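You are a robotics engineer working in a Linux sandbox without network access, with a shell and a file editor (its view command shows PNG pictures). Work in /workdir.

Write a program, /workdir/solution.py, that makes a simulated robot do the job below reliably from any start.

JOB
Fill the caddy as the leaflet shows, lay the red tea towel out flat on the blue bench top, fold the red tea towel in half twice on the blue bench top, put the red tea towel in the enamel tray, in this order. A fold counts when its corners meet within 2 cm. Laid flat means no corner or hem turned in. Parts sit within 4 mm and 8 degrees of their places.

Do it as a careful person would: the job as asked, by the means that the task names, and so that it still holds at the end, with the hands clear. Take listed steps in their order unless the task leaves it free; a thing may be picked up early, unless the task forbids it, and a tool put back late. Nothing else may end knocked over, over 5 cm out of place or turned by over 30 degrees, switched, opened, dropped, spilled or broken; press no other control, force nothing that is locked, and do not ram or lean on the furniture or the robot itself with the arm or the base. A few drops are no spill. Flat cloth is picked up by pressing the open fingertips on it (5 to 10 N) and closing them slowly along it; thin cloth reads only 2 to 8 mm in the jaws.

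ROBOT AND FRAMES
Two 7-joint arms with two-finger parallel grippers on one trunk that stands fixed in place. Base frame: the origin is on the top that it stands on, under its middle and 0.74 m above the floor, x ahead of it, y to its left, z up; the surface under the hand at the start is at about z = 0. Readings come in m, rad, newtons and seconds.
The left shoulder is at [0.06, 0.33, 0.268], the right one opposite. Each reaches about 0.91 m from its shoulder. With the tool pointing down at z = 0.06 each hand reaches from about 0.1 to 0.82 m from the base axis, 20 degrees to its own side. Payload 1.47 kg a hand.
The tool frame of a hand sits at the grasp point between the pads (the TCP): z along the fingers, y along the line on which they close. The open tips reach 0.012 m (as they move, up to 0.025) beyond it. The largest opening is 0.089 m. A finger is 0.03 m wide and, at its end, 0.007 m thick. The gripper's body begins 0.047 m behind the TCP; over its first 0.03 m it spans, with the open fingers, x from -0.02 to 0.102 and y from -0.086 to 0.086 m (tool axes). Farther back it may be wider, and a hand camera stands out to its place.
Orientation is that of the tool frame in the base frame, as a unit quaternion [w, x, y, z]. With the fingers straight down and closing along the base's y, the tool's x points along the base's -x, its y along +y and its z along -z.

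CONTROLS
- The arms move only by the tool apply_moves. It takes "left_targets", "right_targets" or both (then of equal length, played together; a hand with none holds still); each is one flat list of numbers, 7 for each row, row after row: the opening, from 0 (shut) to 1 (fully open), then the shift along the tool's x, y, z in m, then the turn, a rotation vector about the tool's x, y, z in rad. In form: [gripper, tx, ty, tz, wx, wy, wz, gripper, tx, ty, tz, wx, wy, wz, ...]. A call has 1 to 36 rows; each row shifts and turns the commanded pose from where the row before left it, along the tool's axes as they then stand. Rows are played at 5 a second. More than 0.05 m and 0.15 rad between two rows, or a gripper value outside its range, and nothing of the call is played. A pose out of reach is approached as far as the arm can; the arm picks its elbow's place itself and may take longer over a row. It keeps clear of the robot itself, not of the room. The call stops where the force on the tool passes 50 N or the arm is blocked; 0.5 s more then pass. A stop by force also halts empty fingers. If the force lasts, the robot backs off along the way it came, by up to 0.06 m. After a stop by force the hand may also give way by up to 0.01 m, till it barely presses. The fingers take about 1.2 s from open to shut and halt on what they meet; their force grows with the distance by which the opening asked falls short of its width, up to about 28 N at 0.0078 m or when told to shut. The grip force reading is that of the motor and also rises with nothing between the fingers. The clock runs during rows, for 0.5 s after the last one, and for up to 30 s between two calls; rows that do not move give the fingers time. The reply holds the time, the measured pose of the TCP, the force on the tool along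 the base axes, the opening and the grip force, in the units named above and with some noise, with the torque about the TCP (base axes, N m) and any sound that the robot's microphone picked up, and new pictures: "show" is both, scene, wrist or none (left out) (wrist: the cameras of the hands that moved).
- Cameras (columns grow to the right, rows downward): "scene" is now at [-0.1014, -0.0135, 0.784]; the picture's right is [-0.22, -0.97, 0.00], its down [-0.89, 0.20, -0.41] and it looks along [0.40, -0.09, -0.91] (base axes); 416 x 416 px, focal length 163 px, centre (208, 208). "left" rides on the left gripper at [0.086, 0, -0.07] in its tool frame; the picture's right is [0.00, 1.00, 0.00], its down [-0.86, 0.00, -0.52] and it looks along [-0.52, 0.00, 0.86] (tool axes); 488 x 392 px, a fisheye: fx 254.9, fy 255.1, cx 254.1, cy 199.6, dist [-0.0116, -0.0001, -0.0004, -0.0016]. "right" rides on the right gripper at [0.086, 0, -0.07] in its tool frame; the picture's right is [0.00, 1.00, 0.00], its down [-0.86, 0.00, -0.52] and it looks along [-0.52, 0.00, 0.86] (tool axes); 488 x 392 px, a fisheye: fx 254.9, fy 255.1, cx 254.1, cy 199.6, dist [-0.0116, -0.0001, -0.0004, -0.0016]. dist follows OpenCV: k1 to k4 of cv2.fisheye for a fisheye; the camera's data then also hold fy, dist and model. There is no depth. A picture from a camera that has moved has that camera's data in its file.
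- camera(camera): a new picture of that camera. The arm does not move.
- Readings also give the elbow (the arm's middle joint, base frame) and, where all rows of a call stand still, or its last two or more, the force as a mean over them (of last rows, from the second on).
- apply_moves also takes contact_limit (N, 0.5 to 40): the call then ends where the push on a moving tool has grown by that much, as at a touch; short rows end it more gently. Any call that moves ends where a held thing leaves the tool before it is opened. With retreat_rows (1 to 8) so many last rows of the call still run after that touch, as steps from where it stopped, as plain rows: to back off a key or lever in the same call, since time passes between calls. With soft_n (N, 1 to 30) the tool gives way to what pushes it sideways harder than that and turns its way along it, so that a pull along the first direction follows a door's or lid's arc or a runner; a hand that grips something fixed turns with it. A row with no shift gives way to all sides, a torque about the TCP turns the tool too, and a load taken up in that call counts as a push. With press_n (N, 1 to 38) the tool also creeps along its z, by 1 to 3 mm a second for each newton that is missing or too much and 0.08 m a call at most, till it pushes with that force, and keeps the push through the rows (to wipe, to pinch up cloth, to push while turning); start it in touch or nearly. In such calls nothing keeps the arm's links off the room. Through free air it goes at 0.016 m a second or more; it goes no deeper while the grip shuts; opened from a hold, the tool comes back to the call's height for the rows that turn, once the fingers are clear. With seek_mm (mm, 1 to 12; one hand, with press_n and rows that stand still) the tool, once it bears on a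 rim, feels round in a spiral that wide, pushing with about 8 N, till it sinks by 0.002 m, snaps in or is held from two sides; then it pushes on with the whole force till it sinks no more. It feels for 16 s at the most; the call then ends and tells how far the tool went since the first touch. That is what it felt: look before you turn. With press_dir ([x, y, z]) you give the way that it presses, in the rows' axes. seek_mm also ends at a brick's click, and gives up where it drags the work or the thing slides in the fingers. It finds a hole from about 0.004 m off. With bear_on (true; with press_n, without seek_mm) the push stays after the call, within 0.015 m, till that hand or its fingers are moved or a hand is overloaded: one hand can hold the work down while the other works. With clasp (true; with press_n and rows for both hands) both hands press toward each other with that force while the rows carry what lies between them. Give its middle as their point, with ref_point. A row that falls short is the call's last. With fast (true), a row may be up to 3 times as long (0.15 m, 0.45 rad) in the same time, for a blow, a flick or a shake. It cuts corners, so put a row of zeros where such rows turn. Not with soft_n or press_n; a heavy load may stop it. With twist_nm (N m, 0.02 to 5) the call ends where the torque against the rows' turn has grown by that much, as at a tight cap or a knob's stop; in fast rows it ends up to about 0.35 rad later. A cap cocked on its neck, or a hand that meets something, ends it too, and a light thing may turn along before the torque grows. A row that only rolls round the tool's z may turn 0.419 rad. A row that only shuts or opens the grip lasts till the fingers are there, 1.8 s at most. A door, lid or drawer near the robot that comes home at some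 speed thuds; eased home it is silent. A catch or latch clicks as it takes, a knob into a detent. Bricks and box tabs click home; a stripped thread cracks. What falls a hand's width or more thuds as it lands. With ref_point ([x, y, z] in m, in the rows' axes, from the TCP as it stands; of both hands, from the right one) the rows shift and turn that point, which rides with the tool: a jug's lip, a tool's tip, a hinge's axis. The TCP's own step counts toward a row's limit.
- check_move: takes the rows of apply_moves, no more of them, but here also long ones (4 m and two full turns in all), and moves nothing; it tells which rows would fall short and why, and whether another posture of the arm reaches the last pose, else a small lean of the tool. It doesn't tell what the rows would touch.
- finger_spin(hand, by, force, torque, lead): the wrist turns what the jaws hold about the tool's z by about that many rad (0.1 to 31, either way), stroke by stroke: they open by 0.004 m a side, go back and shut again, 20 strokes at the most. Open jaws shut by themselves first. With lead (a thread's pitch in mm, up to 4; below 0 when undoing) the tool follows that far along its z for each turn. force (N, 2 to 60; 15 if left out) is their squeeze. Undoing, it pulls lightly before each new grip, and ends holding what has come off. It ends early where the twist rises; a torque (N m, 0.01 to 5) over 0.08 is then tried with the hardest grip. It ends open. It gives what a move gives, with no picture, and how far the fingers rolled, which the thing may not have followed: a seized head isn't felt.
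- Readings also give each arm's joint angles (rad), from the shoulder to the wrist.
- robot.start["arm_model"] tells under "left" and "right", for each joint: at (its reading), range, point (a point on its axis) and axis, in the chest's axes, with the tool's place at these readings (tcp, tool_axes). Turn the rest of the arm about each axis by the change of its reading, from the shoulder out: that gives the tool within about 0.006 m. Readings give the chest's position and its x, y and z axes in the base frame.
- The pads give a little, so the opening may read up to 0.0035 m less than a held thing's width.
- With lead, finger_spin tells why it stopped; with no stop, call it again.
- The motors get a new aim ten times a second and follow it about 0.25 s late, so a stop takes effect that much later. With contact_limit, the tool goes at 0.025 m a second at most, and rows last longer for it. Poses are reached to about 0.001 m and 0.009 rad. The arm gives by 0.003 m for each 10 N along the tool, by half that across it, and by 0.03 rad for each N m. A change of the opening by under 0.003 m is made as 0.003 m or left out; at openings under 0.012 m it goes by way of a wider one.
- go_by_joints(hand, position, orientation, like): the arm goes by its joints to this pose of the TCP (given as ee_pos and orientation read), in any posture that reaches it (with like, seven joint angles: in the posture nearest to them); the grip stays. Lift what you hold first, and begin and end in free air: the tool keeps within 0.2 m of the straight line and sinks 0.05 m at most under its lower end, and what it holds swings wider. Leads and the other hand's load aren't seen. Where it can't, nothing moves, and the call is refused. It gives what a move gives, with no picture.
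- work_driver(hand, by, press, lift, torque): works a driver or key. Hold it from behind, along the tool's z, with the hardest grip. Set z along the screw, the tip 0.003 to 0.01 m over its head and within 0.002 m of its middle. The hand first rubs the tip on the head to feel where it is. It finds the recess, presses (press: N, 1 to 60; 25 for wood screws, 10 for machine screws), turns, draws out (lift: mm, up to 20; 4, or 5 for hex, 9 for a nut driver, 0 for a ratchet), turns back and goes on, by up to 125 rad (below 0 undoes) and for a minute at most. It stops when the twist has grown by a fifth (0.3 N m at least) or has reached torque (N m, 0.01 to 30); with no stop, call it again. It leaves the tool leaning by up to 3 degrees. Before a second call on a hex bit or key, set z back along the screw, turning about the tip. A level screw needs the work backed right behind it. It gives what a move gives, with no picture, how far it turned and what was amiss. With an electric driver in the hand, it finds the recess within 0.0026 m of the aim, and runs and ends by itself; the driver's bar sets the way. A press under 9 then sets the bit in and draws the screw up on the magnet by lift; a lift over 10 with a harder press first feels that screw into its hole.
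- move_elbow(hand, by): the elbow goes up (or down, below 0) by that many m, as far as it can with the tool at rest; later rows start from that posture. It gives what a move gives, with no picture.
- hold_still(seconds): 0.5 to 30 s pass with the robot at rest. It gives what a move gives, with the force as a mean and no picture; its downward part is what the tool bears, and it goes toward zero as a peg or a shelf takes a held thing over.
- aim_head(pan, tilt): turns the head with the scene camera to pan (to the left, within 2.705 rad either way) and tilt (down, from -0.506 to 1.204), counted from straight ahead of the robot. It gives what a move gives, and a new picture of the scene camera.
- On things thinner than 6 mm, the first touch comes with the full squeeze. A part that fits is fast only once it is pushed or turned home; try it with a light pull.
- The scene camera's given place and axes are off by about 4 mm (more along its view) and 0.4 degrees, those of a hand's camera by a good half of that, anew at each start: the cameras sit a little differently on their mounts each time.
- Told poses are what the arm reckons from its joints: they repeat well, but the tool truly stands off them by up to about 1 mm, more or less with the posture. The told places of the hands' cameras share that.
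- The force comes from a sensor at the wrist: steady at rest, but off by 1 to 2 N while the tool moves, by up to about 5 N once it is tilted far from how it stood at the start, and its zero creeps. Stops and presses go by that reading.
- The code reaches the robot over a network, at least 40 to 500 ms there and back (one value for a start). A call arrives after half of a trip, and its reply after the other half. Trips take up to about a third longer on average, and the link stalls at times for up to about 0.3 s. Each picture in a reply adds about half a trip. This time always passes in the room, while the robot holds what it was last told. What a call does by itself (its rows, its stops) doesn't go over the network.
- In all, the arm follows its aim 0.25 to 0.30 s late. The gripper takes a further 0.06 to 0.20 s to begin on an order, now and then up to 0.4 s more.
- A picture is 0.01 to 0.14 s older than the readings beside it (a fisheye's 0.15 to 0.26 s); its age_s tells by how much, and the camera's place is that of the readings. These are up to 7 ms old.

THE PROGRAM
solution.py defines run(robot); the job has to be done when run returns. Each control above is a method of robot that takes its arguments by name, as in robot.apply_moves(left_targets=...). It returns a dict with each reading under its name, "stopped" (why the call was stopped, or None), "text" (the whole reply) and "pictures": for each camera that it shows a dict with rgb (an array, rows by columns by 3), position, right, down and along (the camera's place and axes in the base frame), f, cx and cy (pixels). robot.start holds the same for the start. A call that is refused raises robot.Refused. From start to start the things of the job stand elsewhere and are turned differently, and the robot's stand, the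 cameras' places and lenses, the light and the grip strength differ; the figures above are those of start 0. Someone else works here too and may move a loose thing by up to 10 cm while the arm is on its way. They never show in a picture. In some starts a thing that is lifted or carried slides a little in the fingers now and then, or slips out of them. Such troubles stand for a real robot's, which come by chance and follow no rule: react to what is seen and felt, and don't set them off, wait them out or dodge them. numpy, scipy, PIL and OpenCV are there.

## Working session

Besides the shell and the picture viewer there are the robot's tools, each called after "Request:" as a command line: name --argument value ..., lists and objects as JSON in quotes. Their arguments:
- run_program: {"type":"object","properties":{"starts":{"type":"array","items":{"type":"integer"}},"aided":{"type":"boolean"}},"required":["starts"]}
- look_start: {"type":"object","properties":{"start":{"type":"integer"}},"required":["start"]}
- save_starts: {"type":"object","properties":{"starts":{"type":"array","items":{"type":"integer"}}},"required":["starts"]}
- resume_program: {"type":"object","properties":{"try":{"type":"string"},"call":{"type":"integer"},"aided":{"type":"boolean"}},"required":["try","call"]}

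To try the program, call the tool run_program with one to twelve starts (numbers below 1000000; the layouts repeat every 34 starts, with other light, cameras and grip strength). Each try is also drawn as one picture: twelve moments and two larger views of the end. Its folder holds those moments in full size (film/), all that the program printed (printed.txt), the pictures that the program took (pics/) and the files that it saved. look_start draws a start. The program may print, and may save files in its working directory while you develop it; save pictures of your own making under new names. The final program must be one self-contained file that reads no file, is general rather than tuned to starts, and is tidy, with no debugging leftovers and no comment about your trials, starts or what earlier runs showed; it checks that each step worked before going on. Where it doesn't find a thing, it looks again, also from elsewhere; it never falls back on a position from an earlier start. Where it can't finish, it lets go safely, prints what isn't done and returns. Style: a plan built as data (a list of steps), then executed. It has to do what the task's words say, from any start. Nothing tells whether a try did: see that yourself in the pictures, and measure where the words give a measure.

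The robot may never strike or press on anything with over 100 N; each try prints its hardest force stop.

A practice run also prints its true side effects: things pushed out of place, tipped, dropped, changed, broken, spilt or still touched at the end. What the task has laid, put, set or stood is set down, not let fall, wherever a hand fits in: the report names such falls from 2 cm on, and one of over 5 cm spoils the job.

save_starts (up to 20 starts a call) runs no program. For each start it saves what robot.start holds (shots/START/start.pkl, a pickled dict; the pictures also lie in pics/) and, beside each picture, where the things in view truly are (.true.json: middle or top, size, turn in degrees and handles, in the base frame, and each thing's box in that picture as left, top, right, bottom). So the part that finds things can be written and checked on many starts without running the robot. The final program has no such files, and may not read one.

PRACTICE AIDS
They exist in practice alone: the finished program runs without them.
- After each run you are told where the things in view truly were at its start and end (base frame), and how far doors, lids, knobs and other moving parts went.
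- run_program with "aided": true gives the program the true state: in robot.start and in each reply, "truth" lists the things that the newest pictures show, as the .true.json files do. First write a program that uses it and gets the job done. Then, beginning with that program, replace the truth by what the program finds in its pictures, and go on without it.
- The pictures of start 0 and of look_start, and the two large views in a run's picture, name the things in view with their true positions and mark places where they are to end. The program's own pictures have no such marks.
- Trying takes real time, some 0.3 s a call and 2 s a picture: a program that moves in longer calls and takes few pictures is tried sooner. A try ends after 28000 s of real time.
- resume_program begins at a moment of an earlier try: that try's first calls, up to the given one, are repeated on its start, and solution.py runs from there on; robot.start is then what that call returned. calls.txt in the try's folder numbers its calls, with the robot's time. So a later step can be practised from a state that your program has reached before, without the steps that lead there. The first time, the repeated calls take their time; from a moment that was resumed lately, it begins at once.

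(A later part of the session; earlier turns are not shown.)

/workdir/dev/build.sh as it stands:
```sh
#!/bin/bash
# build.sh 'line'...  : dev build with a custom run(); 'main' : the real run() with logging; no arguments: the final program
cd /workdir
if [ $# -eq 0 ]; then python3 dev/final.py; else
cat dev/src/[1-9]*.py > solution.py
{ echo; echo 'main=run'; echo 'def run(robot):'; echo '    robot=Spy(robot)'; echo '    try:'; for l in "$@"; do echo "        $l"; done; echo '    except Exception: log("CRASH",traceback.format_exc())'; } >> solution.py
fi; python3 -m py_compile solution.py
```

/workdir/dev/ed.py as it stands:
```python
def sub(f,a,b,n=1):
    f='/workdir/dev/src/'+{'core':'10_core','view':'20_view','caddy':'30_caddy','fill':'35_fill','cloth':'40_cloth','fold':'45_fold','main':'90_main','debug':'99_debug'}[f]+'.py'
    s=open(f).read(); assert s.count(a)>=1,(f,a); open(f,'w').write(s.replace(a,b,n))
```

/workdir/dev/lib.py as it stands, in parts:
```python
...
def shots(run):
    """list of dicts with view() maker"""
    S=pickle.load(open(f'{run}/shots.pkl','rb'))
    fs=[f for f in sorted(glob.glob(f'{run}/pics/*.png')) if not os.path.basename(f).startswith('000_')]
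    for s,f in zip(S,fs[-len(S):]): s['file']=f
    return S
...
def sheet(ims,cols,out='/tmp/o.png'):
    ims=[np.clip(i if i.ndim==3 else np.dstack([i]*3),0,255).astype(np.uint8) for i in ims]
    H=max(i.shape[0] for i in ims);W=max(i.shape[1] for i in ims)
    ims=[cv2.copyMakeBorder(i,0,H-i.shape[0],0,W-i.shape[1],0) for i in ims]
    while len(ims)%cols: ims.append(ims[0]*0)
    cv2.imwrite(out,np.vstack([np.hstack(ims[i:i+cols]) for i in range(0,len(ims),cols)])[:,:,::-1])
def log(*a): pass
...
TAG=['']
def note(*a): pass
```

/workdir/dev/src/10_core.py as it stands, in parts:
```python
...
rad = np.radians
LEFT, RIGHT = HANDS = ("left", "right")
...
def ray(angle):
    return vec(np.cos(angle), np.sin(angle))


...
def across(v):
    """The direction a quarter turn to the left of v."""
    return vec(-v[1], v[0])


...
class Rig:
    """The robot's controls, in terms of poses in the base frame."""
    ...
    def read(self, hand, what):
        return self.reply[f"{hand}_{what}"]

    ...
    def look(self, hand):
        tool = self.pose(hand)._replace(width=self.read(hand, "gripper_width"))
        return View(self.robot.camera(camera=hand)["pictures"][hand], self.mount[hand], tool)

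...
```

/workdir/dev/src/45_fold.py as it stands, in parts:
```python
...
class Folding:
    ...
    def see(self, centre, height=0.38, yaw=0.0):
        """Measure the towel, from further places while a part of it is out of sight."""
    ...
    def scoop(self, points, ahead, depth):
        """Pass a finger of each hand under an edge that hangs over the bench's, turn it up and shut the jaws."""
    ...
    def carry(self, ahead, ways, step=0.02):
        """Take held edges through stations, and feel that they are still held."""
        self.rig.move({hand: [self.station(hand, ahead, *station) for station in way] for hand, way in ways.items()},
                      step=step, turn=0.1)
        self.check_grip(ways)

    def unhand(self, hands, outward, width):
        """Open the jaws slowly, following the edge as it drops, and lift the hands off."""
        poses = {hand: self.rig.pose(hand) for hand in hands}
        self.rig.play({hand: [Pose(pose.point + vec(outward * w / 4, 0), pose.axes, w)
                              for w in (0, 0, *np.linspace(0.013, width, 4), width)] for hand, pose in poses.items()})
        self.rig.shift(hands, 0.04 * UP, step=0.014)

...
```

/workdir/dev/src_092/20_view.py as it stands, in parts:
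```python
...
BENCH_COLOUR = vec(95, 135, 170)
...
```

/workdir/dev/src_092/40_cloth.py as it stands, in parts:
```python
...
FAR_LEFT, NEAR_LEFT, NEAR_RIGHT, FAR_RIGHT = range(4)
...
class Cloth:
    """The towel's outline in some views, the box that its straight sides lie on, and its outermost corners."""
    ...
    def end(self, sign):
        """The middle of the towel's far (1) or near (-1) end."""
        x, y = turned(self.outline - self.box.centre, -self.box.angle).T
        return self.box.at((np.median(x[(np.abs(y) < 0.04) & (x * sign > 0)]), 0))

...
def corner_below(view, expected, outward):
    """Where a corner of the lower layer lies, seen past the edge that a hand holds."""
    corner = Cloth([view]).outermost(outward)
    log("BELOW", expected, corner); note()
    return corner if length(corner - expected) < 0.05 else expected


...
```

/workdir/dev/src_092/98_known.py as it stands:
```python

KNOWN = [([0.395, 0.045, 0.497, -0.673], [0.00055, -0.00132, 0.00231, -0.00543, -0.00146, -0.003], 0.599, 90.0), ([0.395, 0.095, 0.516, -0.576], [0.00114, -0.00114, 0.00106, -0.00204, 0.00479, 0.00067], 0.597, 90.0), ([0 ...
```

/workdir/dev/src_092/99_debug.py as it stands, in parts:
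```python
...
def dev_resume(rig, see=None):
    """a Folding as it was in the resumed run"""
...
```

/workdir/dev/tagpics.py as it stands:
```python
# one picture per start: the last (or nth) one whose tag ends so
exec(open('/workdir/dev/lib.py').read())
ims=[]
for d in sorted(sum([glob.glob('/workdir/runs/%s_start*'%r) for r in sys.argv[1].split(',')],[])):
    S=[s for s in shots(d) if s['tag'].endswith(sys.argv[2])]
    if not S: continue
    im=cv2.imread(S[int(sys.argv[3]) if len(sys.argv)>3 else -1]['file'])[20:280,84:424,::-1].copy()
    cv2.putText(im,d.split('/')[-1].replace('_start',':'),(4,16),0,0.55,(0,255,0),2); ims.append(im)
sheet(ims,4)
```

View /tmp/o.png

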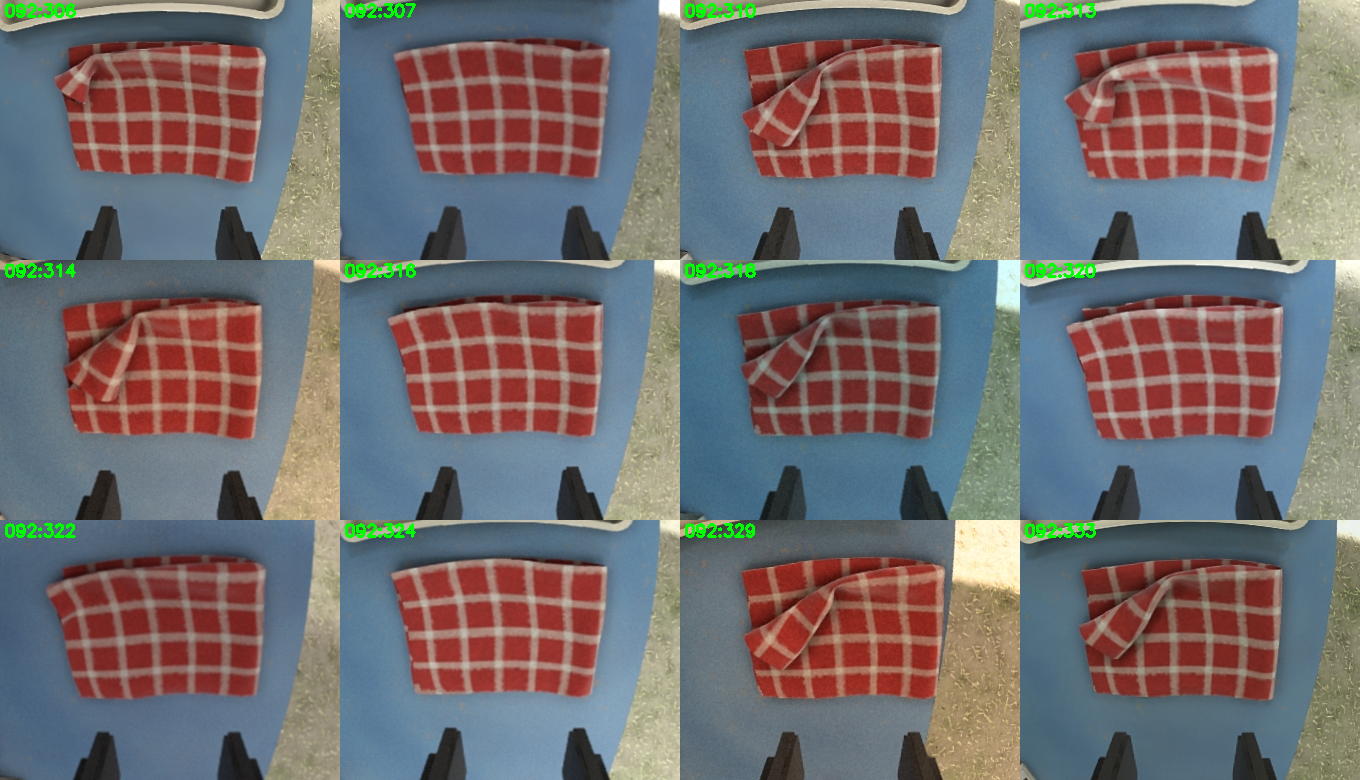

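```bash
cd /workdir; python3 dev/tagpics.py 088,089 'half again'; python3 -c "
import cv2; i=cv2.imread('/tmp/o.png'); cv2.imwrite('/tmp/o.png',cv2.resize(i,None,fx=0.7,fy=0.7,interpolation=cv2.INTER_AREA))"; grep -n -A22 "def fold_across" dev/src_088/45_fold.py | cut -c1-190
```

```text
321:    def fold_across(self):
322-        """Scoop up the end that hangs over the edge, as one turns a page, and carry it over to the other end."""
323-        box, corners = self.cloth.box, self.cloth.corners
324-        ahead, left = ray(box.angle), across(ray(box.angle))
325-
326-        def arc(corner, *stations):
327-            self.carry(ahead, {RIGHT: [(corner + out * ahead + (0.052 + aside) * left, z, lean) for out, aside, z, lean in stations]})
328-
329-        self.check_size(FOLDED_ONCE, "the first fold has not held")
330-        self.scoop({RIGHT: corners[FAR_RIGHT] + 0.052 * left + 0.002 * ahead}, ahead, 0.025)
331-        pull = 0.718 - corners[FAR_RIGHT, 0]
332-        arc(corners[FAR_RIGHT], (-0.015, 0, 0.023, 30), (0.022, 0, 0.04, 15), (pull, 0, 0.075, 0))
333-        near = corners[NEAR_RIGHT] + (pull + 0.045) * ahead - 0.015 * left
334-        arc(near, (0.31, 0, 0.13, 0), (0.22, 0.025, 0.15, 0), (0.145, 0.035, 0.11, -10))
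335-        near = corner_below(self.rig.look(RIGHT), near, -ahead - left)
336-        arc(near, (0.075, 0.035, 0.052, -20), (0.04, 0.014, 0.025, -20), (0.025, 0, 0.016, -20), (0.02, 0, 0.016, -20))
337-        self.unhand([RIGHT], -ahead, 0.05)
338-        self.see(near + 0.115 * ahead + 0.08 * left, 0.28, rad(90))
339-        self.check_size(FOLDED_TWICE, "the towel is not folded twice")
340-
341-    # -- into the tray
342-
343-    def turn_stack(self):
```

View /tmp/o.png

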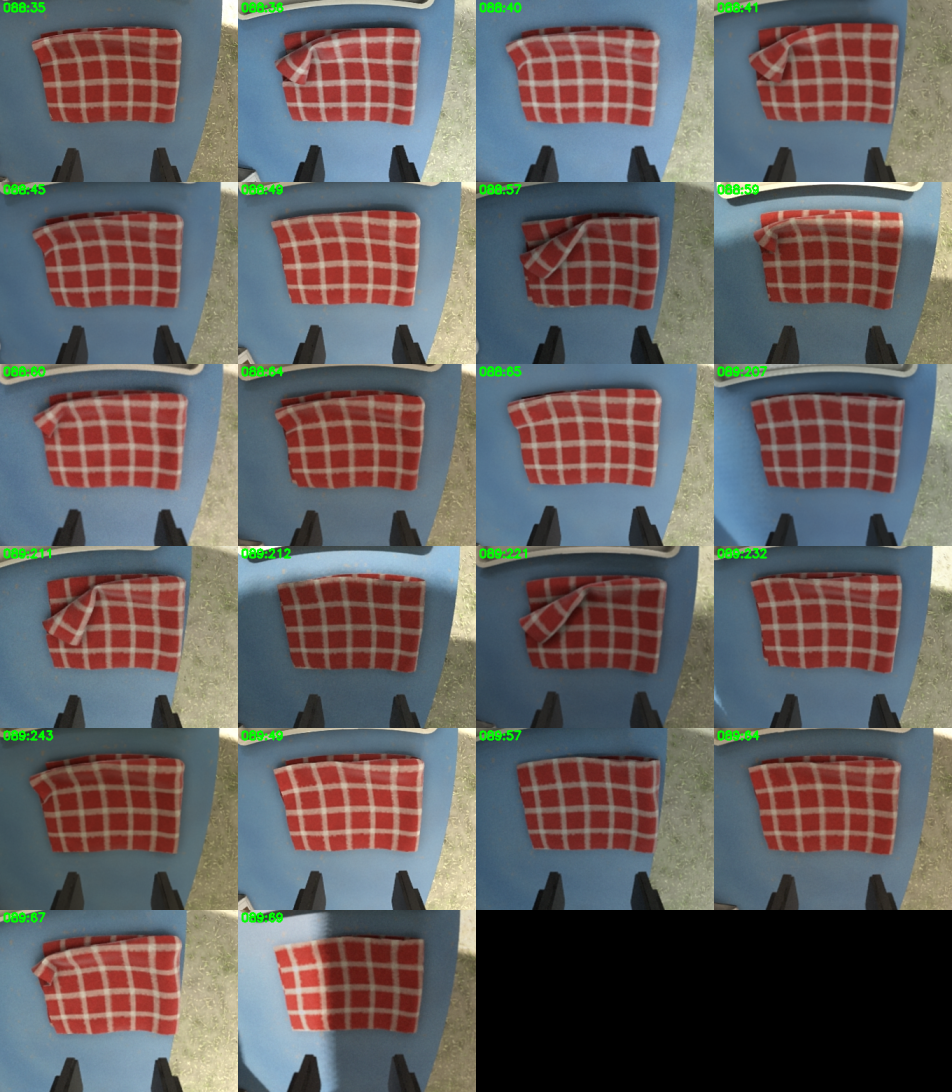

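```bash
cd /workdir; cat dev/known.py; cat dev/src/97_exp.py; grep -h "STEP fold the towel in half again" runs/092_start*/log.txt | awk '{print $NF}' | paste -sd' '; ls -d runs/092_start* | sed 's/.*start//' | paste -sd' '
```

```text
# known.py RUN_startN ... : writes dev/src/98_known.py with what those runs had measured before the towel steps
import sys,pickle,re,numpy as np
out=[]
for r in sys.argv[1:]:
    S=pickle.load(open(f'/workdir/runs/{r}/shots.pkl','rb')); s=[s for s in S if s['cam']=='right' and s['mount'] is not None][-1]
    L=open(f'/workdir/runs/{r}/log.txt').read()
    edge=float(re.search(r'EDGE ([\d.]+)',L).group(1))
    out.append((list(s['truth']['enamel tray']['centre'][:2])+list(s['truth']['sauce caddy']['centre'][:2]), np.round(s['mount'],5).tolist(), edge, s['truth']['enamel tray']['yaw']))
open('/workdir/dev/src/98_known.py','w').write('\nKNOWN = '+repr(out)+'\n')
print(out)

def looks(robot):
    rig = Rig(robot); RIG[0] = rig; f = Filling(rig); w = Folding(rig, f); w.park()
    for lookouts in LOOKOUTS: f.look_round(lookouts)
    y = TRUTH['enamel tray']['centre'][1] if 'enamel tray' in TRUTH else 0.05
    w.look(vec(0.38, 0.05), 0.4, rad(90)); w.look(vec(0.39, y), 0.3, rad(90)); w.look(vec(0.53, y - 0.22), 0.25, rad(90)); w.look(vec(0.41, y - 0.35), 0.38)

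def reach_probe(robot):
    rig = Rig(robot); RIG[0] = rig; ahead = vec(1, 0); y = -0.118
    for tilt in (25, 28, 31):
        rig.travel(LEFT, Pose(vec(0.56, y, 0.13), down(rad(-90), -rad(tilt))))
        for lean in (22, 24, 26, 28, 30):
            ax = spin(rad(lean) * vec(0, 1, 0)) @ down(rad(-90), -rad(tilt))
            path = [rig.pose(LEFT)] + [by_finger(vec(x, y, z), ax, w, ahead) for x, z, w in ((0.62, -0.03, .088), (0.605, -0.03, .088), (0.597, 0.007, .088), (0.597, 0.007, 0))]
            rows = [vec(b.width / OPEN, a.axes.T @ (b.point - a.point), rotvec_of(a.axes.T @ b.axes)) for a, b in zip(path, path[1:])]
            print(tilt, lean, robot.r.check_move(left_targets=vec(*rows).tolist())['text'][:160].replace('\n', ' '))
218 213 214 211 221 203 213 206 202 204 216 201
306 307 310 313 314 316 318 320 322 324 329 333
```

```bash
cd /workdir; python3 dev/known.py $(cd runs; ls -d 092_start*) > /dev/null; cat > dev/src/97_exp.py <<'EOF'

def fold2(robot, inset=0.052, depth=0.024, first=None, second=None, third=None, every=False, tilt=0):
    rig = Rig(robot); self = dev_resume(rig); TAG[0] = 'turn the folded'
    self.cloth = Cloth([rig.look(RIGHT)]); note(self.cloth); TAG[0] = 'half again'; log('STEP fold_across')
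    box, corners = self.cloth.box, self.cloth.corners
    ahead, left = ray(box.angle), across(ray(box.angle))
    def arc(corner, *stations):
        for part in ([[s] for s in stations] if every else [stations]):
            self.carry(ahead, {RIGHT: [(corner + out * ahead + (inset + aside) * left, z, *rest) for out, aside, z, *rest in part]})
            if every: rig.look(RIGHT)
    far = corners[FAR_RIGHT] + (0.451 - (corners[FAR_RIGHT] - self.cloth.end(-1)) @ ahead) * ahead
    self.scoop({RIGHT: far + inset * left}, ahead, depth)
    if every: rig.look(RIGHT)
    pull = 0.718 - far[0]
    arc(far, *(first or (lambda pull: [(-0.015, 0, 0.023, 30), (0.022, 0, 0.04, 15), (pull, 0, 0.075, 0)]))(pull))
    near = corners[NEAR_RIGHT] + (pull + 0.045) * ahead - 0.015 * left
    arc(near, *(second or [(0.31, 0, 0.13, 0), (0.22, 0.025, 0.15, 0), (0.145, 0.035, 0.11, -10)]))
    near = corner_below(self.rig.look(RIGHT), near, -ahead - left)
    arc(near, *(third or [(0.075, 0.035, 0.052, -20), (0.042, 0.015, 0.025, -20), (0.028, 0.002, 0.016, -20), (0.023, 0.002, 0.016, -20)]))
    self.unhand([RIGHT], -ahead, 0.05)
    self.see(near + 0.115 * ahead + 0.08 * left, 0.28, rad(90))
EOF
cat > dev/seq.py <<'EOF'
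# all pictures of one or more runs, in a sheet:  seq.py RUN[,RUN..] [first] [scale]
exec(open('/workdir/dev/lib.py').read())
ims=[]; sc=float(sys.argv[3]) if len(sys.argv)>3 else 0.75
for r in sys.argv[1].split(','):
  for d in sorted(glob.glob('/workdir/runs/%s*'%r)):
    for s in shots(d)[int(sys.argv[2]) if len(sys.argv)>2 else 0:]:
        im=cv2.resize(cv2.imread(s['file'])[0:330,44:464,::-1],None,fx=sc,fy=sc,interpolation=cv2.INTER_AREA)
        cv2.putText(im,d.split('/')[-1].replace('_start',':'),(4,16),0,0.5,(0,255,0),2); ims.append(im)
sheet(ims,int(1300/420/sc))
EOF
dev/build.sh 'fold2(robot,every=True)'
```

```text
(no output)
```

Request:
resume_program --try "092_start329" --call 216 --aided true

```text
start 329: the program ran to its end; ended at 422 s after 32 calls; force stops 0; side effects: none; picture: runs/097_start329/film.png
truly, at the start (base frame, m): sauce caddy middle [0.453, -0.595, 0.017], turned 93.0 degrees; tomato sauce bottle middle [0.202, -0.586, 0.065], turned -147.0 degrees; mustard bottle middle [0.162, -0.73, 0.065], turned 142.0 degrees; relish bottle middle [0.291, -0.811, 0.065], turned -20.0 degrees; salt pot middle [0.172, -0.481, 0.035], turned -77.0 degrees; pepper pot middle [0.322, -0.703, 0.035], turned -148.0 degrees; herb pot middle [0.313, -0.601, 0.035], turned 117.0 degrees; red tea towel middle [0.367, -0.245, 0.003], its own corners [[0.44, -0.205, 0.002], [0.185, -0.039, 0.004], [0.356, -0.27, 0.002], [0.544, -0.451, 0.003]], 72% lying open; blue bench top top [0.19, -0.25, 0.0], turned 90.0 degrees; towel tray top [0.345, 0.095, 0.004], turned 90.0 degrees; leaflet middle [0.009, -0.67, 0.133], turned 93.0 degrees; enamel tray middle [0.345, 0.095, 0.015], turned 90.0 degrees
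truly, at the end (base frame, m): sauce caddy middle [0.453, -0.595, 0.017], turned 93.0 degrees; tomato sauce bottle middle [0.427, -0.66, 0.073], turned -145.0 degrees; mustard bottle middle [0.423, -0.596, 0.073], turned 145.0 degrees; relish bottle middle [0.421, -0.533, 0.073], turned -18.0 degrees; salt pot middle [0.489, -0.657, 0.043], turned -59.0 degrees; pepper pot middle [0.485, -0.593, 0.043], turned -129.0 degrees; herb pot middle [0.482, -0.531, 0.043], turned -180.0 degrees; red tea towel middle [0.425, -0.158, 0.006], its own corners [[0.317, -0.231, 0.003], [0.319, -0.233, 0.001], [0.317, -0.231, 0.005], [0.314, -0.23, 0.003]], 25% lying open; blue bench top top [0.19, -0.25, 0.0], turned 90.0 degrees; towel tray top [0.345, 0.095, 0.004], turned 90.0 degrees; enamel tray middle [0.345, 0.095, 0.015], turned 90.0 degrees
```

```bash
cd /workdir; grep -A12 CRASH runs/097_*/log.txt; python3 dev/seq.py 097 1
```

```text
(no output)
```

View /tmp/o.png

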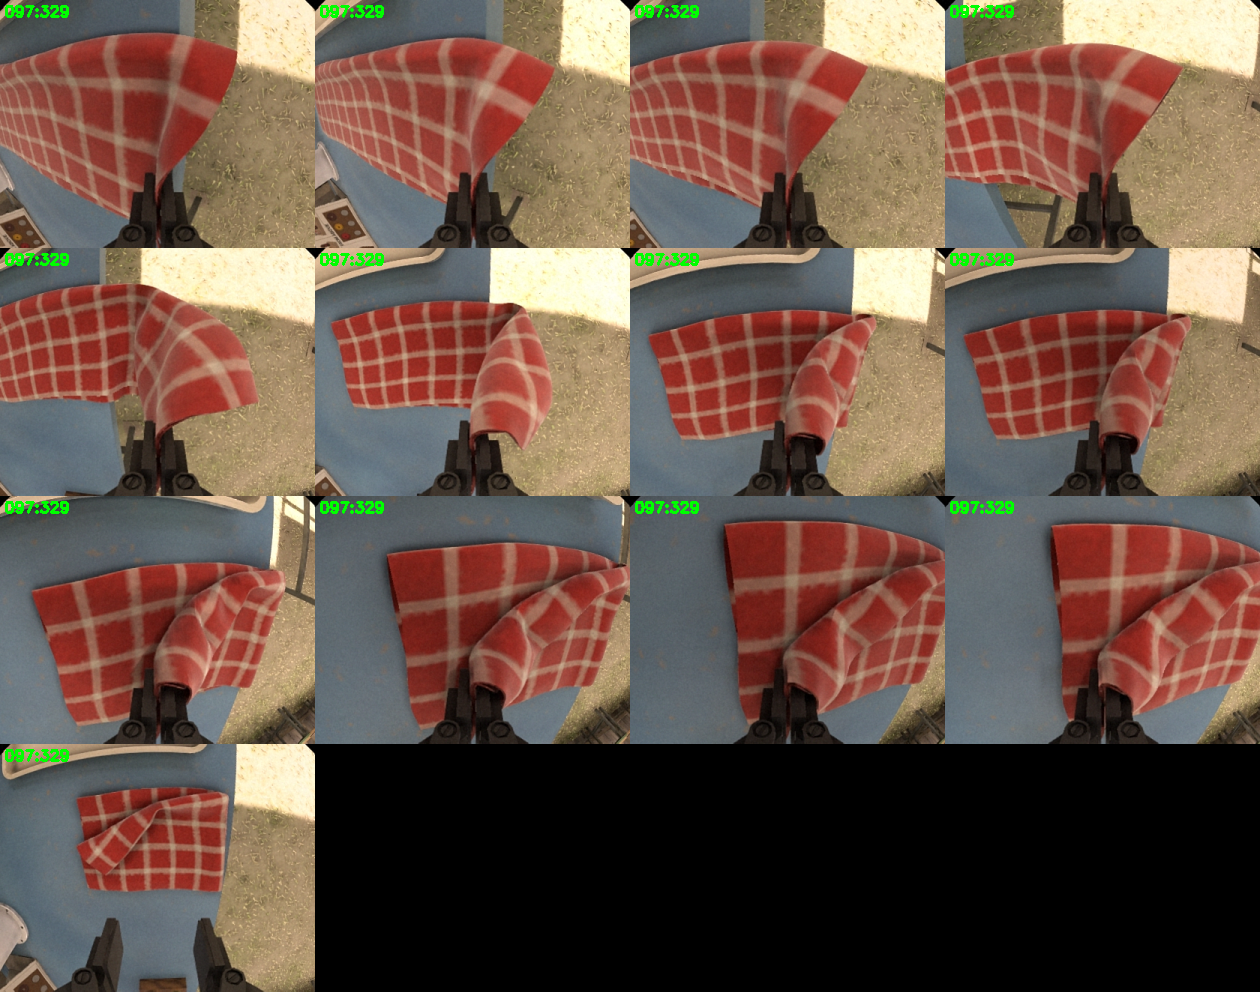

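```bash
cd /workdir; dev/build.sh 'fold2(robot,inset=0.078,every=True)'
```

```text
(no output)
```

Request:
resume_program --try "092_start329" --call 216 --aided true

```text
start 329: the program ran to its end; ended at 423 s after 32 calls; force stops 0; side effects: none; picture: runs/098_start329/film.png
truly, at the start (base frame, m): sauce caddy middle [0.453, -0.595, 0.017], turned 93.0 degrees; tomato sauce bottle middle [0.202, -0.586, 0.065], turned -147.0 degrees; mustard bottle middle [0.162, -0.73, 0.065], turned 142.0 degrees; relish bottle middle [0.291, -0.811, 0.065], turned -20.0 degrees; salt pot middle [0.172, -0.481, 0.035], turned -77.0 degrees; pepper pot middle [0.322, -0.703, 0.035], turned -148.0 degrees; herb pot middle [0.313, -0.601, 0.035], turned 117.0 degrees; red tea towel middle [0.367, -0.245, 0.003], its own corners [[0.44, -0.205, 0.002], [0.185, -0.039, 0.004], [0.356, -0.27, 0.002], [0.544, -0.451, 0.003]], 72% lying open; blue bench top top [0.19, -0.25, 0.0], turned 90.0 degrees; towel tray top [0.345, 0.095, 0.004], turned 90.0 degrees; leaflet middle [0.009, -0.67, 0.133], turned 93.0 degrees; enamel tray middle [0.345, 0.095, 0.015], turned 90.0 degrees
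truly, at the end (base frame, m): sauce caddy middle [0.453, -0.595, 0.017], turned 93.0 degrees; tomato sauce bottle middle [0.427, -0.66, 0.073], turned -145.0 degrees; mustard bottle middle [0.423, -0.596, 0.073], turned 145.0 degrees; relish bottle middle [0.421, -0.533, 0.073], turned -18.0 degrees; salt pot middle [0.489, -0.657, 0.043], turned -59.0 degrees; pepper pot middle [0.485, -0.593, 0.043], turned -129.0 degrees; herb pot middle [0.482, -0.531, 0.043], turned -180.0 degrees; red tea towel middle [0.421, -0.145, 0.006], its own corners [[0.314, -0.222, 0.003], [0.316, -0.224, 0.001], [0.332, -0.186, 0.004], [0.34, -0.149, 0.004]], 26% lying open; blue bench top top [0.19, -0.25, 0.0], turned 90.0 degrees; towel tray top [0.345, 0.095, 0.004], turned 90.0 degrees; enamel tray middle [0.345, 0.095, 0.015], turned 90.0 degrees
```

```bash
cd /workdir; dev/build.sh 'fold2(robot,every=True,first=lambda pull:[(-0.015, 0, 0.023, 20), (0.022, 0, 0.035, -5), (pull, 0, 0.06, -35)],second=[(0.31, 0, 0.13, -40), (0.22, 0.025, 0.15, -40), (0.145, 0.035, 0.11, -25)])'
```

```text
(no output)
```

Request:
resume_program --try "092_start329" --call 216 --aided true

```text
start 329: the program ran to its end; ended at 405 s after 12 calls; force stops 0; side effects: red towel is still touched; picture: runs/099_start329/film.png
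truly, at the start (base frame, m): sauce caddy middle [0.453, -0.595, 0.017], turned 93.0 degrees; tomato sauce bottle middle [0.202, -0.586, 0.065], turned -147.0 degrees; mustard bottle middle [0.162, -0.73, 0.065], turned 142.0 degrees; relish bottle middle [0.291, -0.811, 0.065], turned -20.0 degrees; salt pot middle [0.172, -0.481, 0.035], turned -77.0 degrees; pepper pot middle [0.322, -0.703, 0.035], turned -148.0 degrees; herb pot middle [0.313, -0.601, 0.035], turned 117.0 degrees; red tea towel middle [0.367, -0.245, 0.003], its own corners [[0.44, -0.205, 0.002], [0.185, -0.039, 0.004], [0.356, -0.27, 0.002], [0.544, -0.451, 0.003]], 72% lying open; blue bench top top [0.19, -0.25, 0.0], turned 90.0 degrees; towel tray top [0.345, 0.095, 0.004], turned 90.0 degrees; leaflet middle [0.009, -0.67, 0.133], turned 93.0 degrees; enamel tray middle [0.345, 0.095, 0.015], turned 90.0 degrees
truly, at the end (base frame, m): sauce caddy middle [0.453, -0.595, 0.017], turned 93.0 degrees; tomato sauce bottle middle [0.427, -0.66, 0.073], turned -145.0 degrees; red tea towel middle [0.546, -0.147, 0.009], its own corners [[0.322, -0.228, 0.003], [0.324, -0.23, 0.001], [0.698, -0.21, 0.074], [0.694, -0.21, 0.074]], 45% lying open; blue bench top top [0.19, -0.25, 0.0], turned 90.0 degrees; towel tray top [0.345, 0.095, 0.004], turned 90.0 degrees; enamel tray middle [0.345, 0.095, 0.015], turned 90.0 degrees
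```

```bash
cd /workdir; grep -A12 CRASH runs/09[89]_*/log.txt; python3 dev/seq.py 098,099 2 0.5
```

```text
runs/099_start329/log.txt:CRASH Traceback (most recent call last):
runs/099_start329/log.txt-  File "solution.py", line 1549, in run
runs/099_start329/log.txt-    fold2(robot,every=True,first=lambda pull:[(-0.015, 0, 0.023, 20), (0.022, 0, 0.035, -5), (pull, 0, 0.06, -35)],second=[(0.31, 0, 0.13, -40), (0.22, 0.025, 0.15, -40), (0.145, 0.035, 0.11, -25)])
runs/099_start329/log.txt-    ~~~~~^^^^^^^^^^^^^^^^^^^^^^^^^^^^^^^^^^^^^^^^^^^^^^^^^^^^^^^^^^^^^^^^^^^^^^^^^^^^^^^^^^^^^^^^^^^^^^^^^^^^^^^^^^^^^^^^^^^^^^^^^^^^^^^^^^^^^^^^^^^^^^^^^^^^^^^^^^^^^^^^^^^^^^^^^^^^^^^^^^^^^^^^^^^^^
runs/099_start329/log.txt-  File "solution.py", line 1436, in fold2
runs/099_start329/log.txt-    arc(far, *(first or (lambda pull: [(-0.015, 0, 0.023, 30), (0.022, 0, 0.04, 15), (pull, 0, 0.075, 0)]))(pull))
runs/099_start329/log.txt-    ~~~^^^^^^^^^^^^^^^^^^^^^^^^^^^^^^^^^^^^^^^^^^^^^^^^^^^^^^^^^^^^^^^^^^^^^^^^^^^^^^^^^^^^^^^^^^^^^^^^^^^^^^^^^^^
runs/099_start329/log.txt-  File "solution.py", line 1431, in arc
runs/099_start329/log.txt-    if every: rig.look(RIGHT)
runs/099_start329/log.txt-              ~~~~~~~~^^^^^^^
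runs/099_start329/log.txt-  File "solution.py", line 198, in look
runs/099_start329/log.txt-    return View(self.robot.camera(camera=hand)["pictures"][hand], self.mount[hand], tool)
runs/099_start329/log.txt-  File "solution.py", line 355, in __init__
```

View /tmp/o.png

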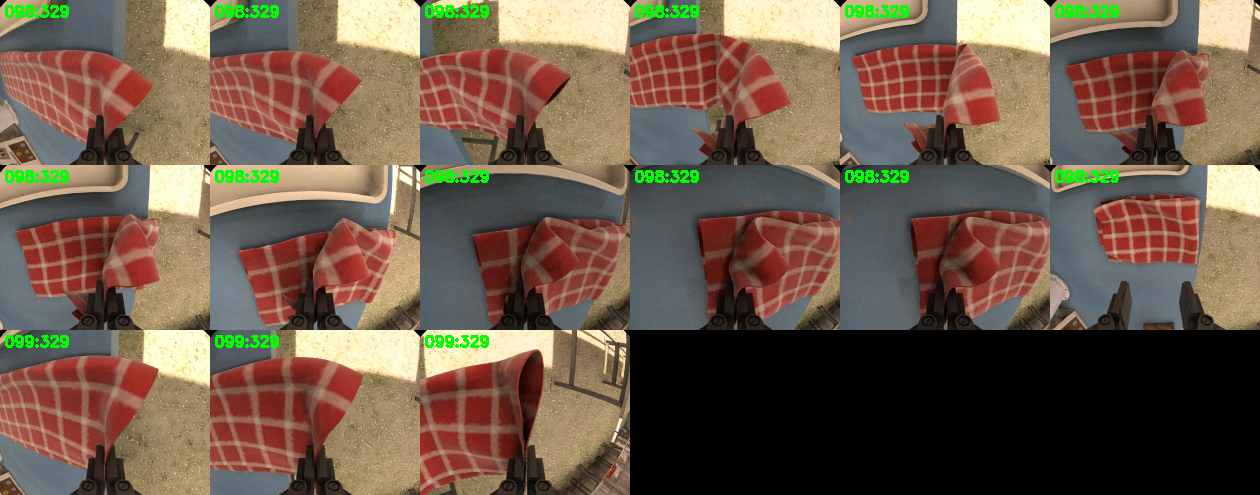

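```bash
cd /workdir; tail -12 runs/099_start329/log.txt | cut -c1-200
```

```text
    arc(far, *(first or (lambda pull: [(-0.015, 0, 0.023, 30), (0.022, 0, 0.04, 15), (pull, 0, 0.075, 0)]))(pull))
    ~~~^^^^^^^^^^^^^^^^^^^^^^^^^^^^^^^^^^^^^^^^^^^^^^^^^^^^^^^^^^^^^^^^^^^^^^^^^^^^^^^^^^^^^^^^^^^^^^^^^^^^^^^^^^^
  File "solution.py", line 1431, in arc
    if every: rig.look(RIGHT)
              ~~~~~~~~^^^^^^^
  File "solution.py", line 198, in look
    return View(self.robot.camera(camera=hand)["pictures"][hand], self.mount[hand], tool)
  File "solution.py", line 355, in __init__
    self.rgb = rgb * (BENCH_COLOUR / np.median(bench, 0) if len(bench) > 20 else 1).astype(np.float32)
                     ^^^^^^^^^^^^^^^^^^^^^^^^^^^^^^^^^^^^^^^^^^^^^^^^^^^^^^^^^^^^^^^^^^^^^
AttributeError: 'int' object has no attribute 'astype'
```

```bash
cd /workdir/dev; python3 - <<'EOF'
from ed import sub
sub('view','rgb * (BENCH_COLOUR / np.median(bench, 0) if len(bench) > 20 else 1).astype(np.float32)','rgb * np.float32(BENCH_COLOUR / np.median(bench, 0) if len(bench) > 20 else 1)')
EOF
cd ..; dev/build.sh 'fold2(robot,every=True,first=lambda pull:[(-0.015, 0, 0.023, 20), (0.022, 0, 0.035, -5), (pull, 0, 0.06, -35)],second=[(0.31, 0, 0.13, -40), (0.22, 0.025, 0.15, -40), (0.145, 0.035, 0.11, -25)])'
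```

```text
(no output)
```

Request:
resume_program --try "092_start329" --call 216 --aided true

```text
start 329: the program ran to its end; ended at 425 s after 32 calls; force stops 0; side effects: none; picture: runs/100_start329/film.png
truly, at the start (base frame, m): sauce caddy middle [0.453, -0.595, 0.017], turned 93.0 degrees; tomato sauce bottle middle [0.202, -0.586, 0.065], turned -147.0 degrees; mustard bottle middle [0.162, -0.73, 0.065], turned 142.0 degrees; relish bottle middle [0.291, -0.811, 0.065], turned -20.0 degrees; salt pot middle [0.172, -0.481, 0.035], turned -77.0 degrees; pepper pot middle [0.322, -0.703, 0.035], turned -148.0 degrees; herb pot middle [0.313, -0.601, 0.035], turned 117.0 degrees; red tea towel middle [0.367, -0.245, 0.003], its own corners [[0.44, -0.205, 0.002], [0.185, -0.039, 0.004], [0.356, -0.27, 0.002], [0.544, -0.451, 0.003]], 72% lying open; blue bench top top [0.19, -0.25, 0.0], turned 90.0 degrees; towel tray top [0.345, 0.095, 0.004], turned 90.0 degrees; leaflet middle [0.009, -0.67, 0.133], turned 93.0 degrees; enamel tray middle [0.345, 0.095, 0.015], turned 90.0 degrees
truly, at the end (base frame, m): sauce caddy middle [0.453, -0.595, 0.017], turned 93.0 degrees; tomato sauce bottle middle [0.427, -0.66, 0.073], turned -145.0 degrees; mustard bottle middle [0.423, -0.596, 0.073], turned 145.0 degrees; relish bottle middle [0.421, -0.533, 0.073], turned -18.0 degrees; salt pot middle [0.489, -0.657, 0.043], turned -59.0 degrees; pepper pot middle [0.485, -0.593, 0.043], turned -129.0 degrees; herb pot middle [0.482, -0.531, 0.043], turned -180.0 degrees; red tea towel middle [0.423, -0.154, 0.004], its own corners [[0.316, -0.23, 0.002], [0.318, -0.232, 0.001], [0.316, -0.231, 0.006], [0.312, -0.231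, 0.004]], 27% lying open; blue bench top top [0.19, -0.25, 0.0], turned 90.0 degrees; towel tray top [0.345, 0.095, 0.004], turned 90.0 degrees; enamel tray middle [0.345, 0.095, 0.015], turned 90.0 degrees
```

```bash
cd /workdir; grep -A12 CRASH runs/100_*/log.txt | tail -3; python3 dev/seq.py 100 4 0.6; grep -E "apply" runs/100_*/log.txt | cut -c1-140 | tail -12
```

```text
  #9 apply r [0.5921, -0.1577, 0.0611] F [0.1, 0.0, -0.8] w 0.0024 27.8 t 402.9 elb [ 0.23 -0.27  0.51]
  #11 apply r [0.7031, -0.1577, 0.0819] F [0.0, -0.3, -0.8] w 0.0024 28.5 t 404.9 elb [ 0.25 -0.23  0.48]
  #13 apply r [0.601, -0.177, 0.1502] F [0.1, -1.1, -0.3] w 0.0024 27.9 t 407.1 elb [ 0.14 -0.23  0.54]
  #15 apply r [0.5122, -0.1533, 0.1697] F [1.0, -1.0, -0.4] w 0.0024 28.5 t 408.9 elb [ 0.05 -0.24  0.55]
  #17 apply r [0.4408, -0.1416, 0.1324] F [0.1, -0.4, -0.5] w 0.0024 28.5 t 410.4 elb [ 0.03 -0.28  0.56]
  #20 apply r [0.3862, -0.1412, 0.0765] F [0.4, -1.0, -0.6] w 0.0024 28.0 t 412.4 elb [ 0.04 -0.27  0.56]
  #22 apply r [0.354, -0.1612, 0.0501] F [0.3, -0.5, -0.5] w 0.0024 27.8 t 413.8 elb [ 0.04 -0.27  0.56]
  #24 apply r [0.3396, -0.1732, 0.0408] F [0.5, -0.5, -0.5] w 0.0024 27.6 t 415.1 elb [ 0.04 -0.28  0.56]
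  #26 apply r [0.3354, -0.1744, 0.0403] F [0.4, -0.3, -0.8] w 0.0024 27.8 t 416.2 elb [ 0.04 -0.28  0.56]
  #28 apply r [0.3233, -0.1744, 0.0403] F [0.4, -0.6, -0.6] w 0.05 0.0 t 418.2 elb [ 0.02 -0.28  0.56]
  #29 apply r [0.3229, -0.1746, 0.0804] F [0.4, -0.7, -0.7] w 0.05 0.2 t 419.4 elb [-0.06 -0.28  0.53]
  #30 apply r [0.435, -0.1484, 0.2011] F [0.5, -0.5, -0.8] w 0.05 0.1 t 421.3 elb [-0.03 -0.24  0.54]
```

View /tmp/o.png

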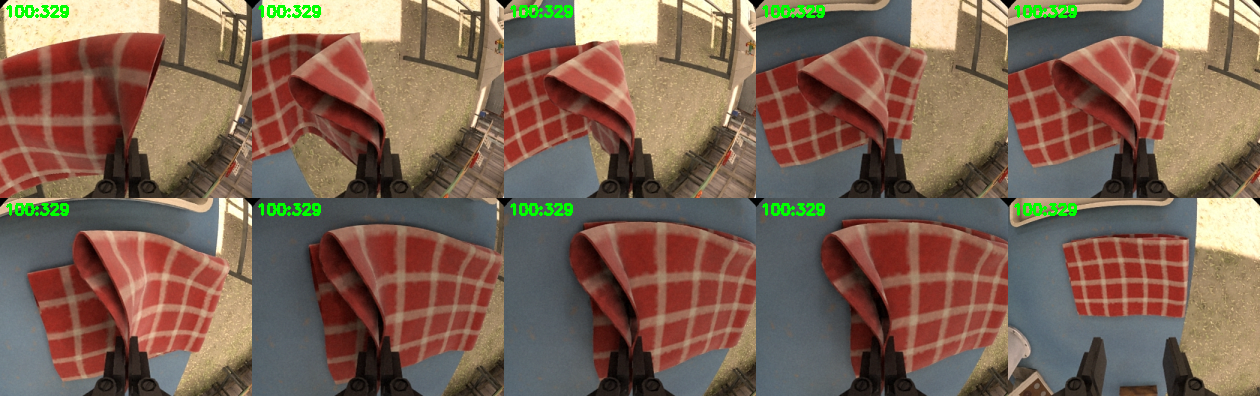

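```bash
cd /workdir; A='first=lambda pull:[(-0.015, 0, 0.023, 20), (0.022, 0, 0.035, -5), (pull, 0, 0.06, -35)],second=[(0.31, 0, 0.13, -40), (0.22, 0.025, 0.15, -40), (0.145, 0.035, 0.11, -25)]'; echo "$A" > /tmp/A; dev/build.sh "fold2(robot,depth=0.017,inset=0.047,$A)"
```

```text
(no output)
```

Request:
resume_program --try "092_start329" --call 216 --aided true

```text
start 329: the program ran to its end; ended at 419 s after 14 calls; force stops 0; side effects: none; picture: runs/101_start329/film.png
truly, at the start (base frame, m): sauce caddy middle [0.453, -0.595, 0.017], turned 93.0 degrees; tomato sauce bottle middle [0.202, -0.586, 0.065], turned -147.0 degrees; mustard bottle middle [0.162, -0.73, 0.065], turned 142.0 degrees; relish bottle middle [0.291, -0.811, 0.065], turned -20.0 degrees; salt pot middle [0.172, -0.481, 0.035], turned -77.0 degrees; pepper pot middle [0.322, -0.703, 0.035], turned -148.0 degrees; herb pot middle [0.313, -0.601, 0.035], turned 117.0 degrees; red tea towel middle [0.367, -0.245, 0.003], its own corners [[0.44, -0.205, 0.002], [0.185, -0.039, 0.004], [0.356, -0.27, 0.002], [0.544, -0.451, 0.003]], 72% lying open; blue bench top top [0.19, -0.25, 0.0], turned 90.0 degrees; towel tray top [0.345, 0.095, 0.004], turned 90.0 degrees; leaflet middle [0.009, -0.67, 0.133], turned 93.0 degrees; enamel tray middle [0.345, 0.095, 0.015], turned 90.0 degrees
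truly, at the end (base frame, m): sauce caddy middle [0.453, -0.595, 0.017], turned 93.0 degrees; tomato sauce bottle middle [0.427, -0.66, 0.073], turned -145.0 degrees; mustard bottle middle [0.423, -0.596, 0.073], turned 145.0 degrees; relish bottle middle [0.421, -0.533, 0.073], turned -18.0 degrees; salt pot middle [0.489, -0.657, 0.043], turned -59.0 degrees; pepper pot middle [0.485, -0.593, 0.043], turned -129.0 degrees; herb pot middle [0.482, -0.531, 0.043], turned -180.0 degrees; red tea towel middle [0.426, -0.157, 0.005], its own corners [[0.318, -0.233, 0.002], [0.32, -0.235, 0.001], [0.323, -0.236, 0.005], [0.32, -0.237, 0.003]], 27% lying open; blue bench top top [0.19, -0.25, 0.0], turned 90.0 degrees; towel tray top [0.345, 0.095, 0.004], turned 90.0 degrees; enamel tray middle [0.345, 0.095, 0.015], turned 90.0 degrees
```

```bash
cd /workdir; A=$(cat /tmp/A); dev/build.sh "fold2(robot,depth=0.03,inset=0.06,$A)"
```

```text
(no output)
```

Request:
resume_program --try "092_start329" --call 216 --aided true

```text
start 329: the program ran to its end; ended at 419 s after 14 calls; force stops 0; side effects: none; picture: runs/102_start329/film.png
truly, at the start (base frame, m): sauce caddy middle [0.453, -0.595, 0.017], turned 93.0 degrees; tomato sauce bottle middle [0.202, -0.586, 0.065], turned -147.0 degrees; mustard bottle middle [0.162, -0.73, 0.065], turned 142.0 degrees; relish bottle middle [0.291, -0.811, 0.065], turned -20.0 degrees; salt pot middle [0.172, -0.481, 0.035], turned -77.0 degrees; pepper pot middle [0.322, -0.703, 0.035], turned -148.0 degrees; herb pot middle [0.313, -0.601, 0.035], turned 117.0 degrees; red tea towel middle [0.367, -0.245, 0.003], its own corners [[0.44, -0.205, 0.002], [0.185, -0.039, 0.004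], [0.356, -0.27, 0.002], [0.544, -0.451, 0.003]], 72% lying open; blue bench top top [0.19, -0.25, 0.0], turned 90.0 degrees; towel tray top [0.345, 0.095, 0.004], turned 90.0 degrees; leaflet middle [0.009, -0.67, 0.133], turned 93.0 degrees; enamel tray middle [0.345, 0.095, 0.015], turned 90.0 degrees
truly, at the end (base frame, m): sauce caddy middle [0.453, -0.595, 0.017], turned 93.0 degrees; tomato sauce bottle middle [0.427, -0.66, 0.073], turned -145.0 degrees; mustard bottle middle [0.423, -0.596, 0.073], turned 145.0 degrees; relish bottle middle [0.421, -0.533, 0.073], turned -18.0 degrees; salt pot middle [0.489, -0.657, 0.043], turned -59.0 degrees; pepper pot middle [0.485, -0.593, 0.043], turned -129.0 degrees; herb pot middle [0.482, -0.531, 0.043], turned -180.0 degrees; red tea towel middle [0.411, -0.148, 0.005], its own corners [[0.306, -0.225, 0.002], [0.308, -0.227, 0.001], [0.307, -0.223, 0.006], [0.299, -0.225, 0.004]], 28% lying open; blue bench top top [0.19, -0.25, 0.0], turned 90.0 degrees; towel tray top [0.345, 0.095, 0.004], turned 90.0 degrees; enamel tray middle [0.345, 0.095, 0.015], turned 90.0 degrees
```

```bash
cd /workdir; python3 dev/f7.py 100 101 102 | cut -c1-150; python3 dev/seq.py 101,102 1 0.7
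```

```text
100:329 over -29 -30 droop  -6  -3 len 456 tcp-near 440 | held -16 -47 -10 , -20 -46  -8 | un  70  74 land-low  68 lowmove  -1 | e  -3   0 ['0.0024', 
101:329 over -29 -30 droop  -6  -3 len 456 tcp-near 446 | held  -6 -47  -8 , -18 -41 -14 | un  16  19 land-low  20 lowmove   0 | e   2  -2 ['0.0028', 
102:329 over -29 -30 droop  -6  -3 len 456 tcp-near 433 | held -15 -54 -11 , -20 -54  -3 | un  23  31 land-low  16 lowmove  -7 | e  -4   2 ['0.0028', 
```

View /tmp/o.png

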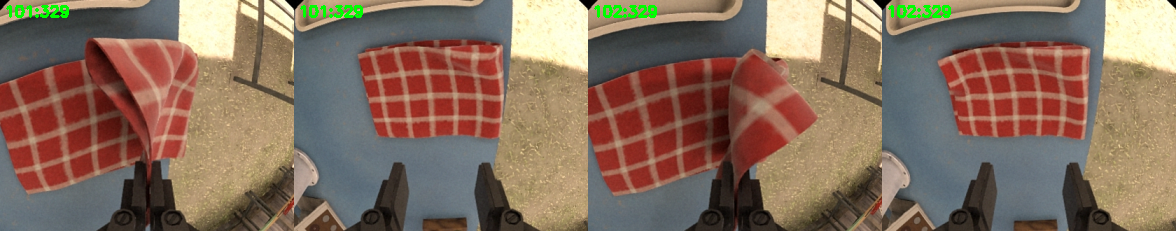

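```bash
cd /workdir; A='first=lambda pull:[(-0.015, 0, 0.023, 20), (0.022, 0, 0.035, -10), (pull, 0, 0.06, -58)],second=[(0.31, 0, 0.13, -58), (0.22, 0.025, 0.15, -45), (0.145, 0.035, 0.11, -30)]'; echo "$A" > /tmp/A; dev/build.sh "fold2(robot,depth=0.03,inset=0.06,every=True,$A)"
```

```text
(no output)
```

Request:
resume_program --try "092_start329" --call 216 --aided true

```text
start 329: the program ran to its end; ended at 426 s after 32 calls; force stops 0; side effects: none; picture: runs/103_start329/film.png
truly, at the start (base frame, m): sauce caddy middle [0.453, -0.595, 0.017], turned 93.0 degrees; tomato sauce bottle middle [0.202, -0.586, 0.065], turned -147.0 degrees; mustard bottle middle [0.162, -0.73, 0.065], turned 142.0 degrees; relish bottle middle [0.291, -0.811, 0.065], turned -20.0 degrees; salt pot middle [0.172, -0.481, 0.035], turned -77.0 degrees; pepper pot middle [0.322, -0.703, 0.035], turned -148.0 degrees; herb pot middle [0.313, -0.601, 0.035], turned 117.0 degrees; red tea towel middle [0.367, -0.245, 0.003], its own corners [[0.44, -0.205, 0.002], [0.185, -0.039, 0.004], [0.356, -0.27, 0.002], [0.544, -0.451, 0.003]], 72% lying open; blue bench top top [0.19, -0.25, 0.0], turned 90.0 degrees; towel tray top [0.345, 0.095, 0.004], turned 90.0 degrees; leaflet middle [0.009, -0.67, 0.133], turned 93.0 degrees; enamel tray middle [0.345, 0.095, 0.015], turned 90.0 degrees
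truly, at the end (base frame, m): sauce caddy middle [0.453, -0.595, 0.017], turned 93.0 degrees; tomato sauce bottle middle [0.427, -0.66, 0.073], turned -145.0 degrees; mustard bottle middle [0.423, -0.596, 0.073], turned 145.0 degrees; relish bottle middle [0.421, -0.533, 0.073], turned -18.0 degrees; salt pot middle [0.489, -0.657, 0.043], turned -59.0 degrees; pepper pot middle [0.485, -0.593, 0.043], turned -129.0 degrees; herb pot middle [0.482, -0.531, 0.043], turned -180.0 degrees; red tea towel middle [0.415, -0.147, 0.005], its own corners [[0.307, -0.223, 0.002], [0.309, -0.226, 0.001], [0.31, -0.22, 0.006], [0.301, -0.219, 0.003]], 27% lying open; blue bench top top [0.19, -0.25, 0.0], turned 90.0 degrees; towel tray top [0.345, 0.095, 0.004], turned 90.0 degrees; enamel tray middle [0.345, 0.095, 0.015], turned 90.0 degrees
```

```bash
cd /workdir; grep -A30 CRASH runs/103_*/log.txt | tail -3; python3 dev/seq.py 103 4 0.6
```

```text
(no output)
```

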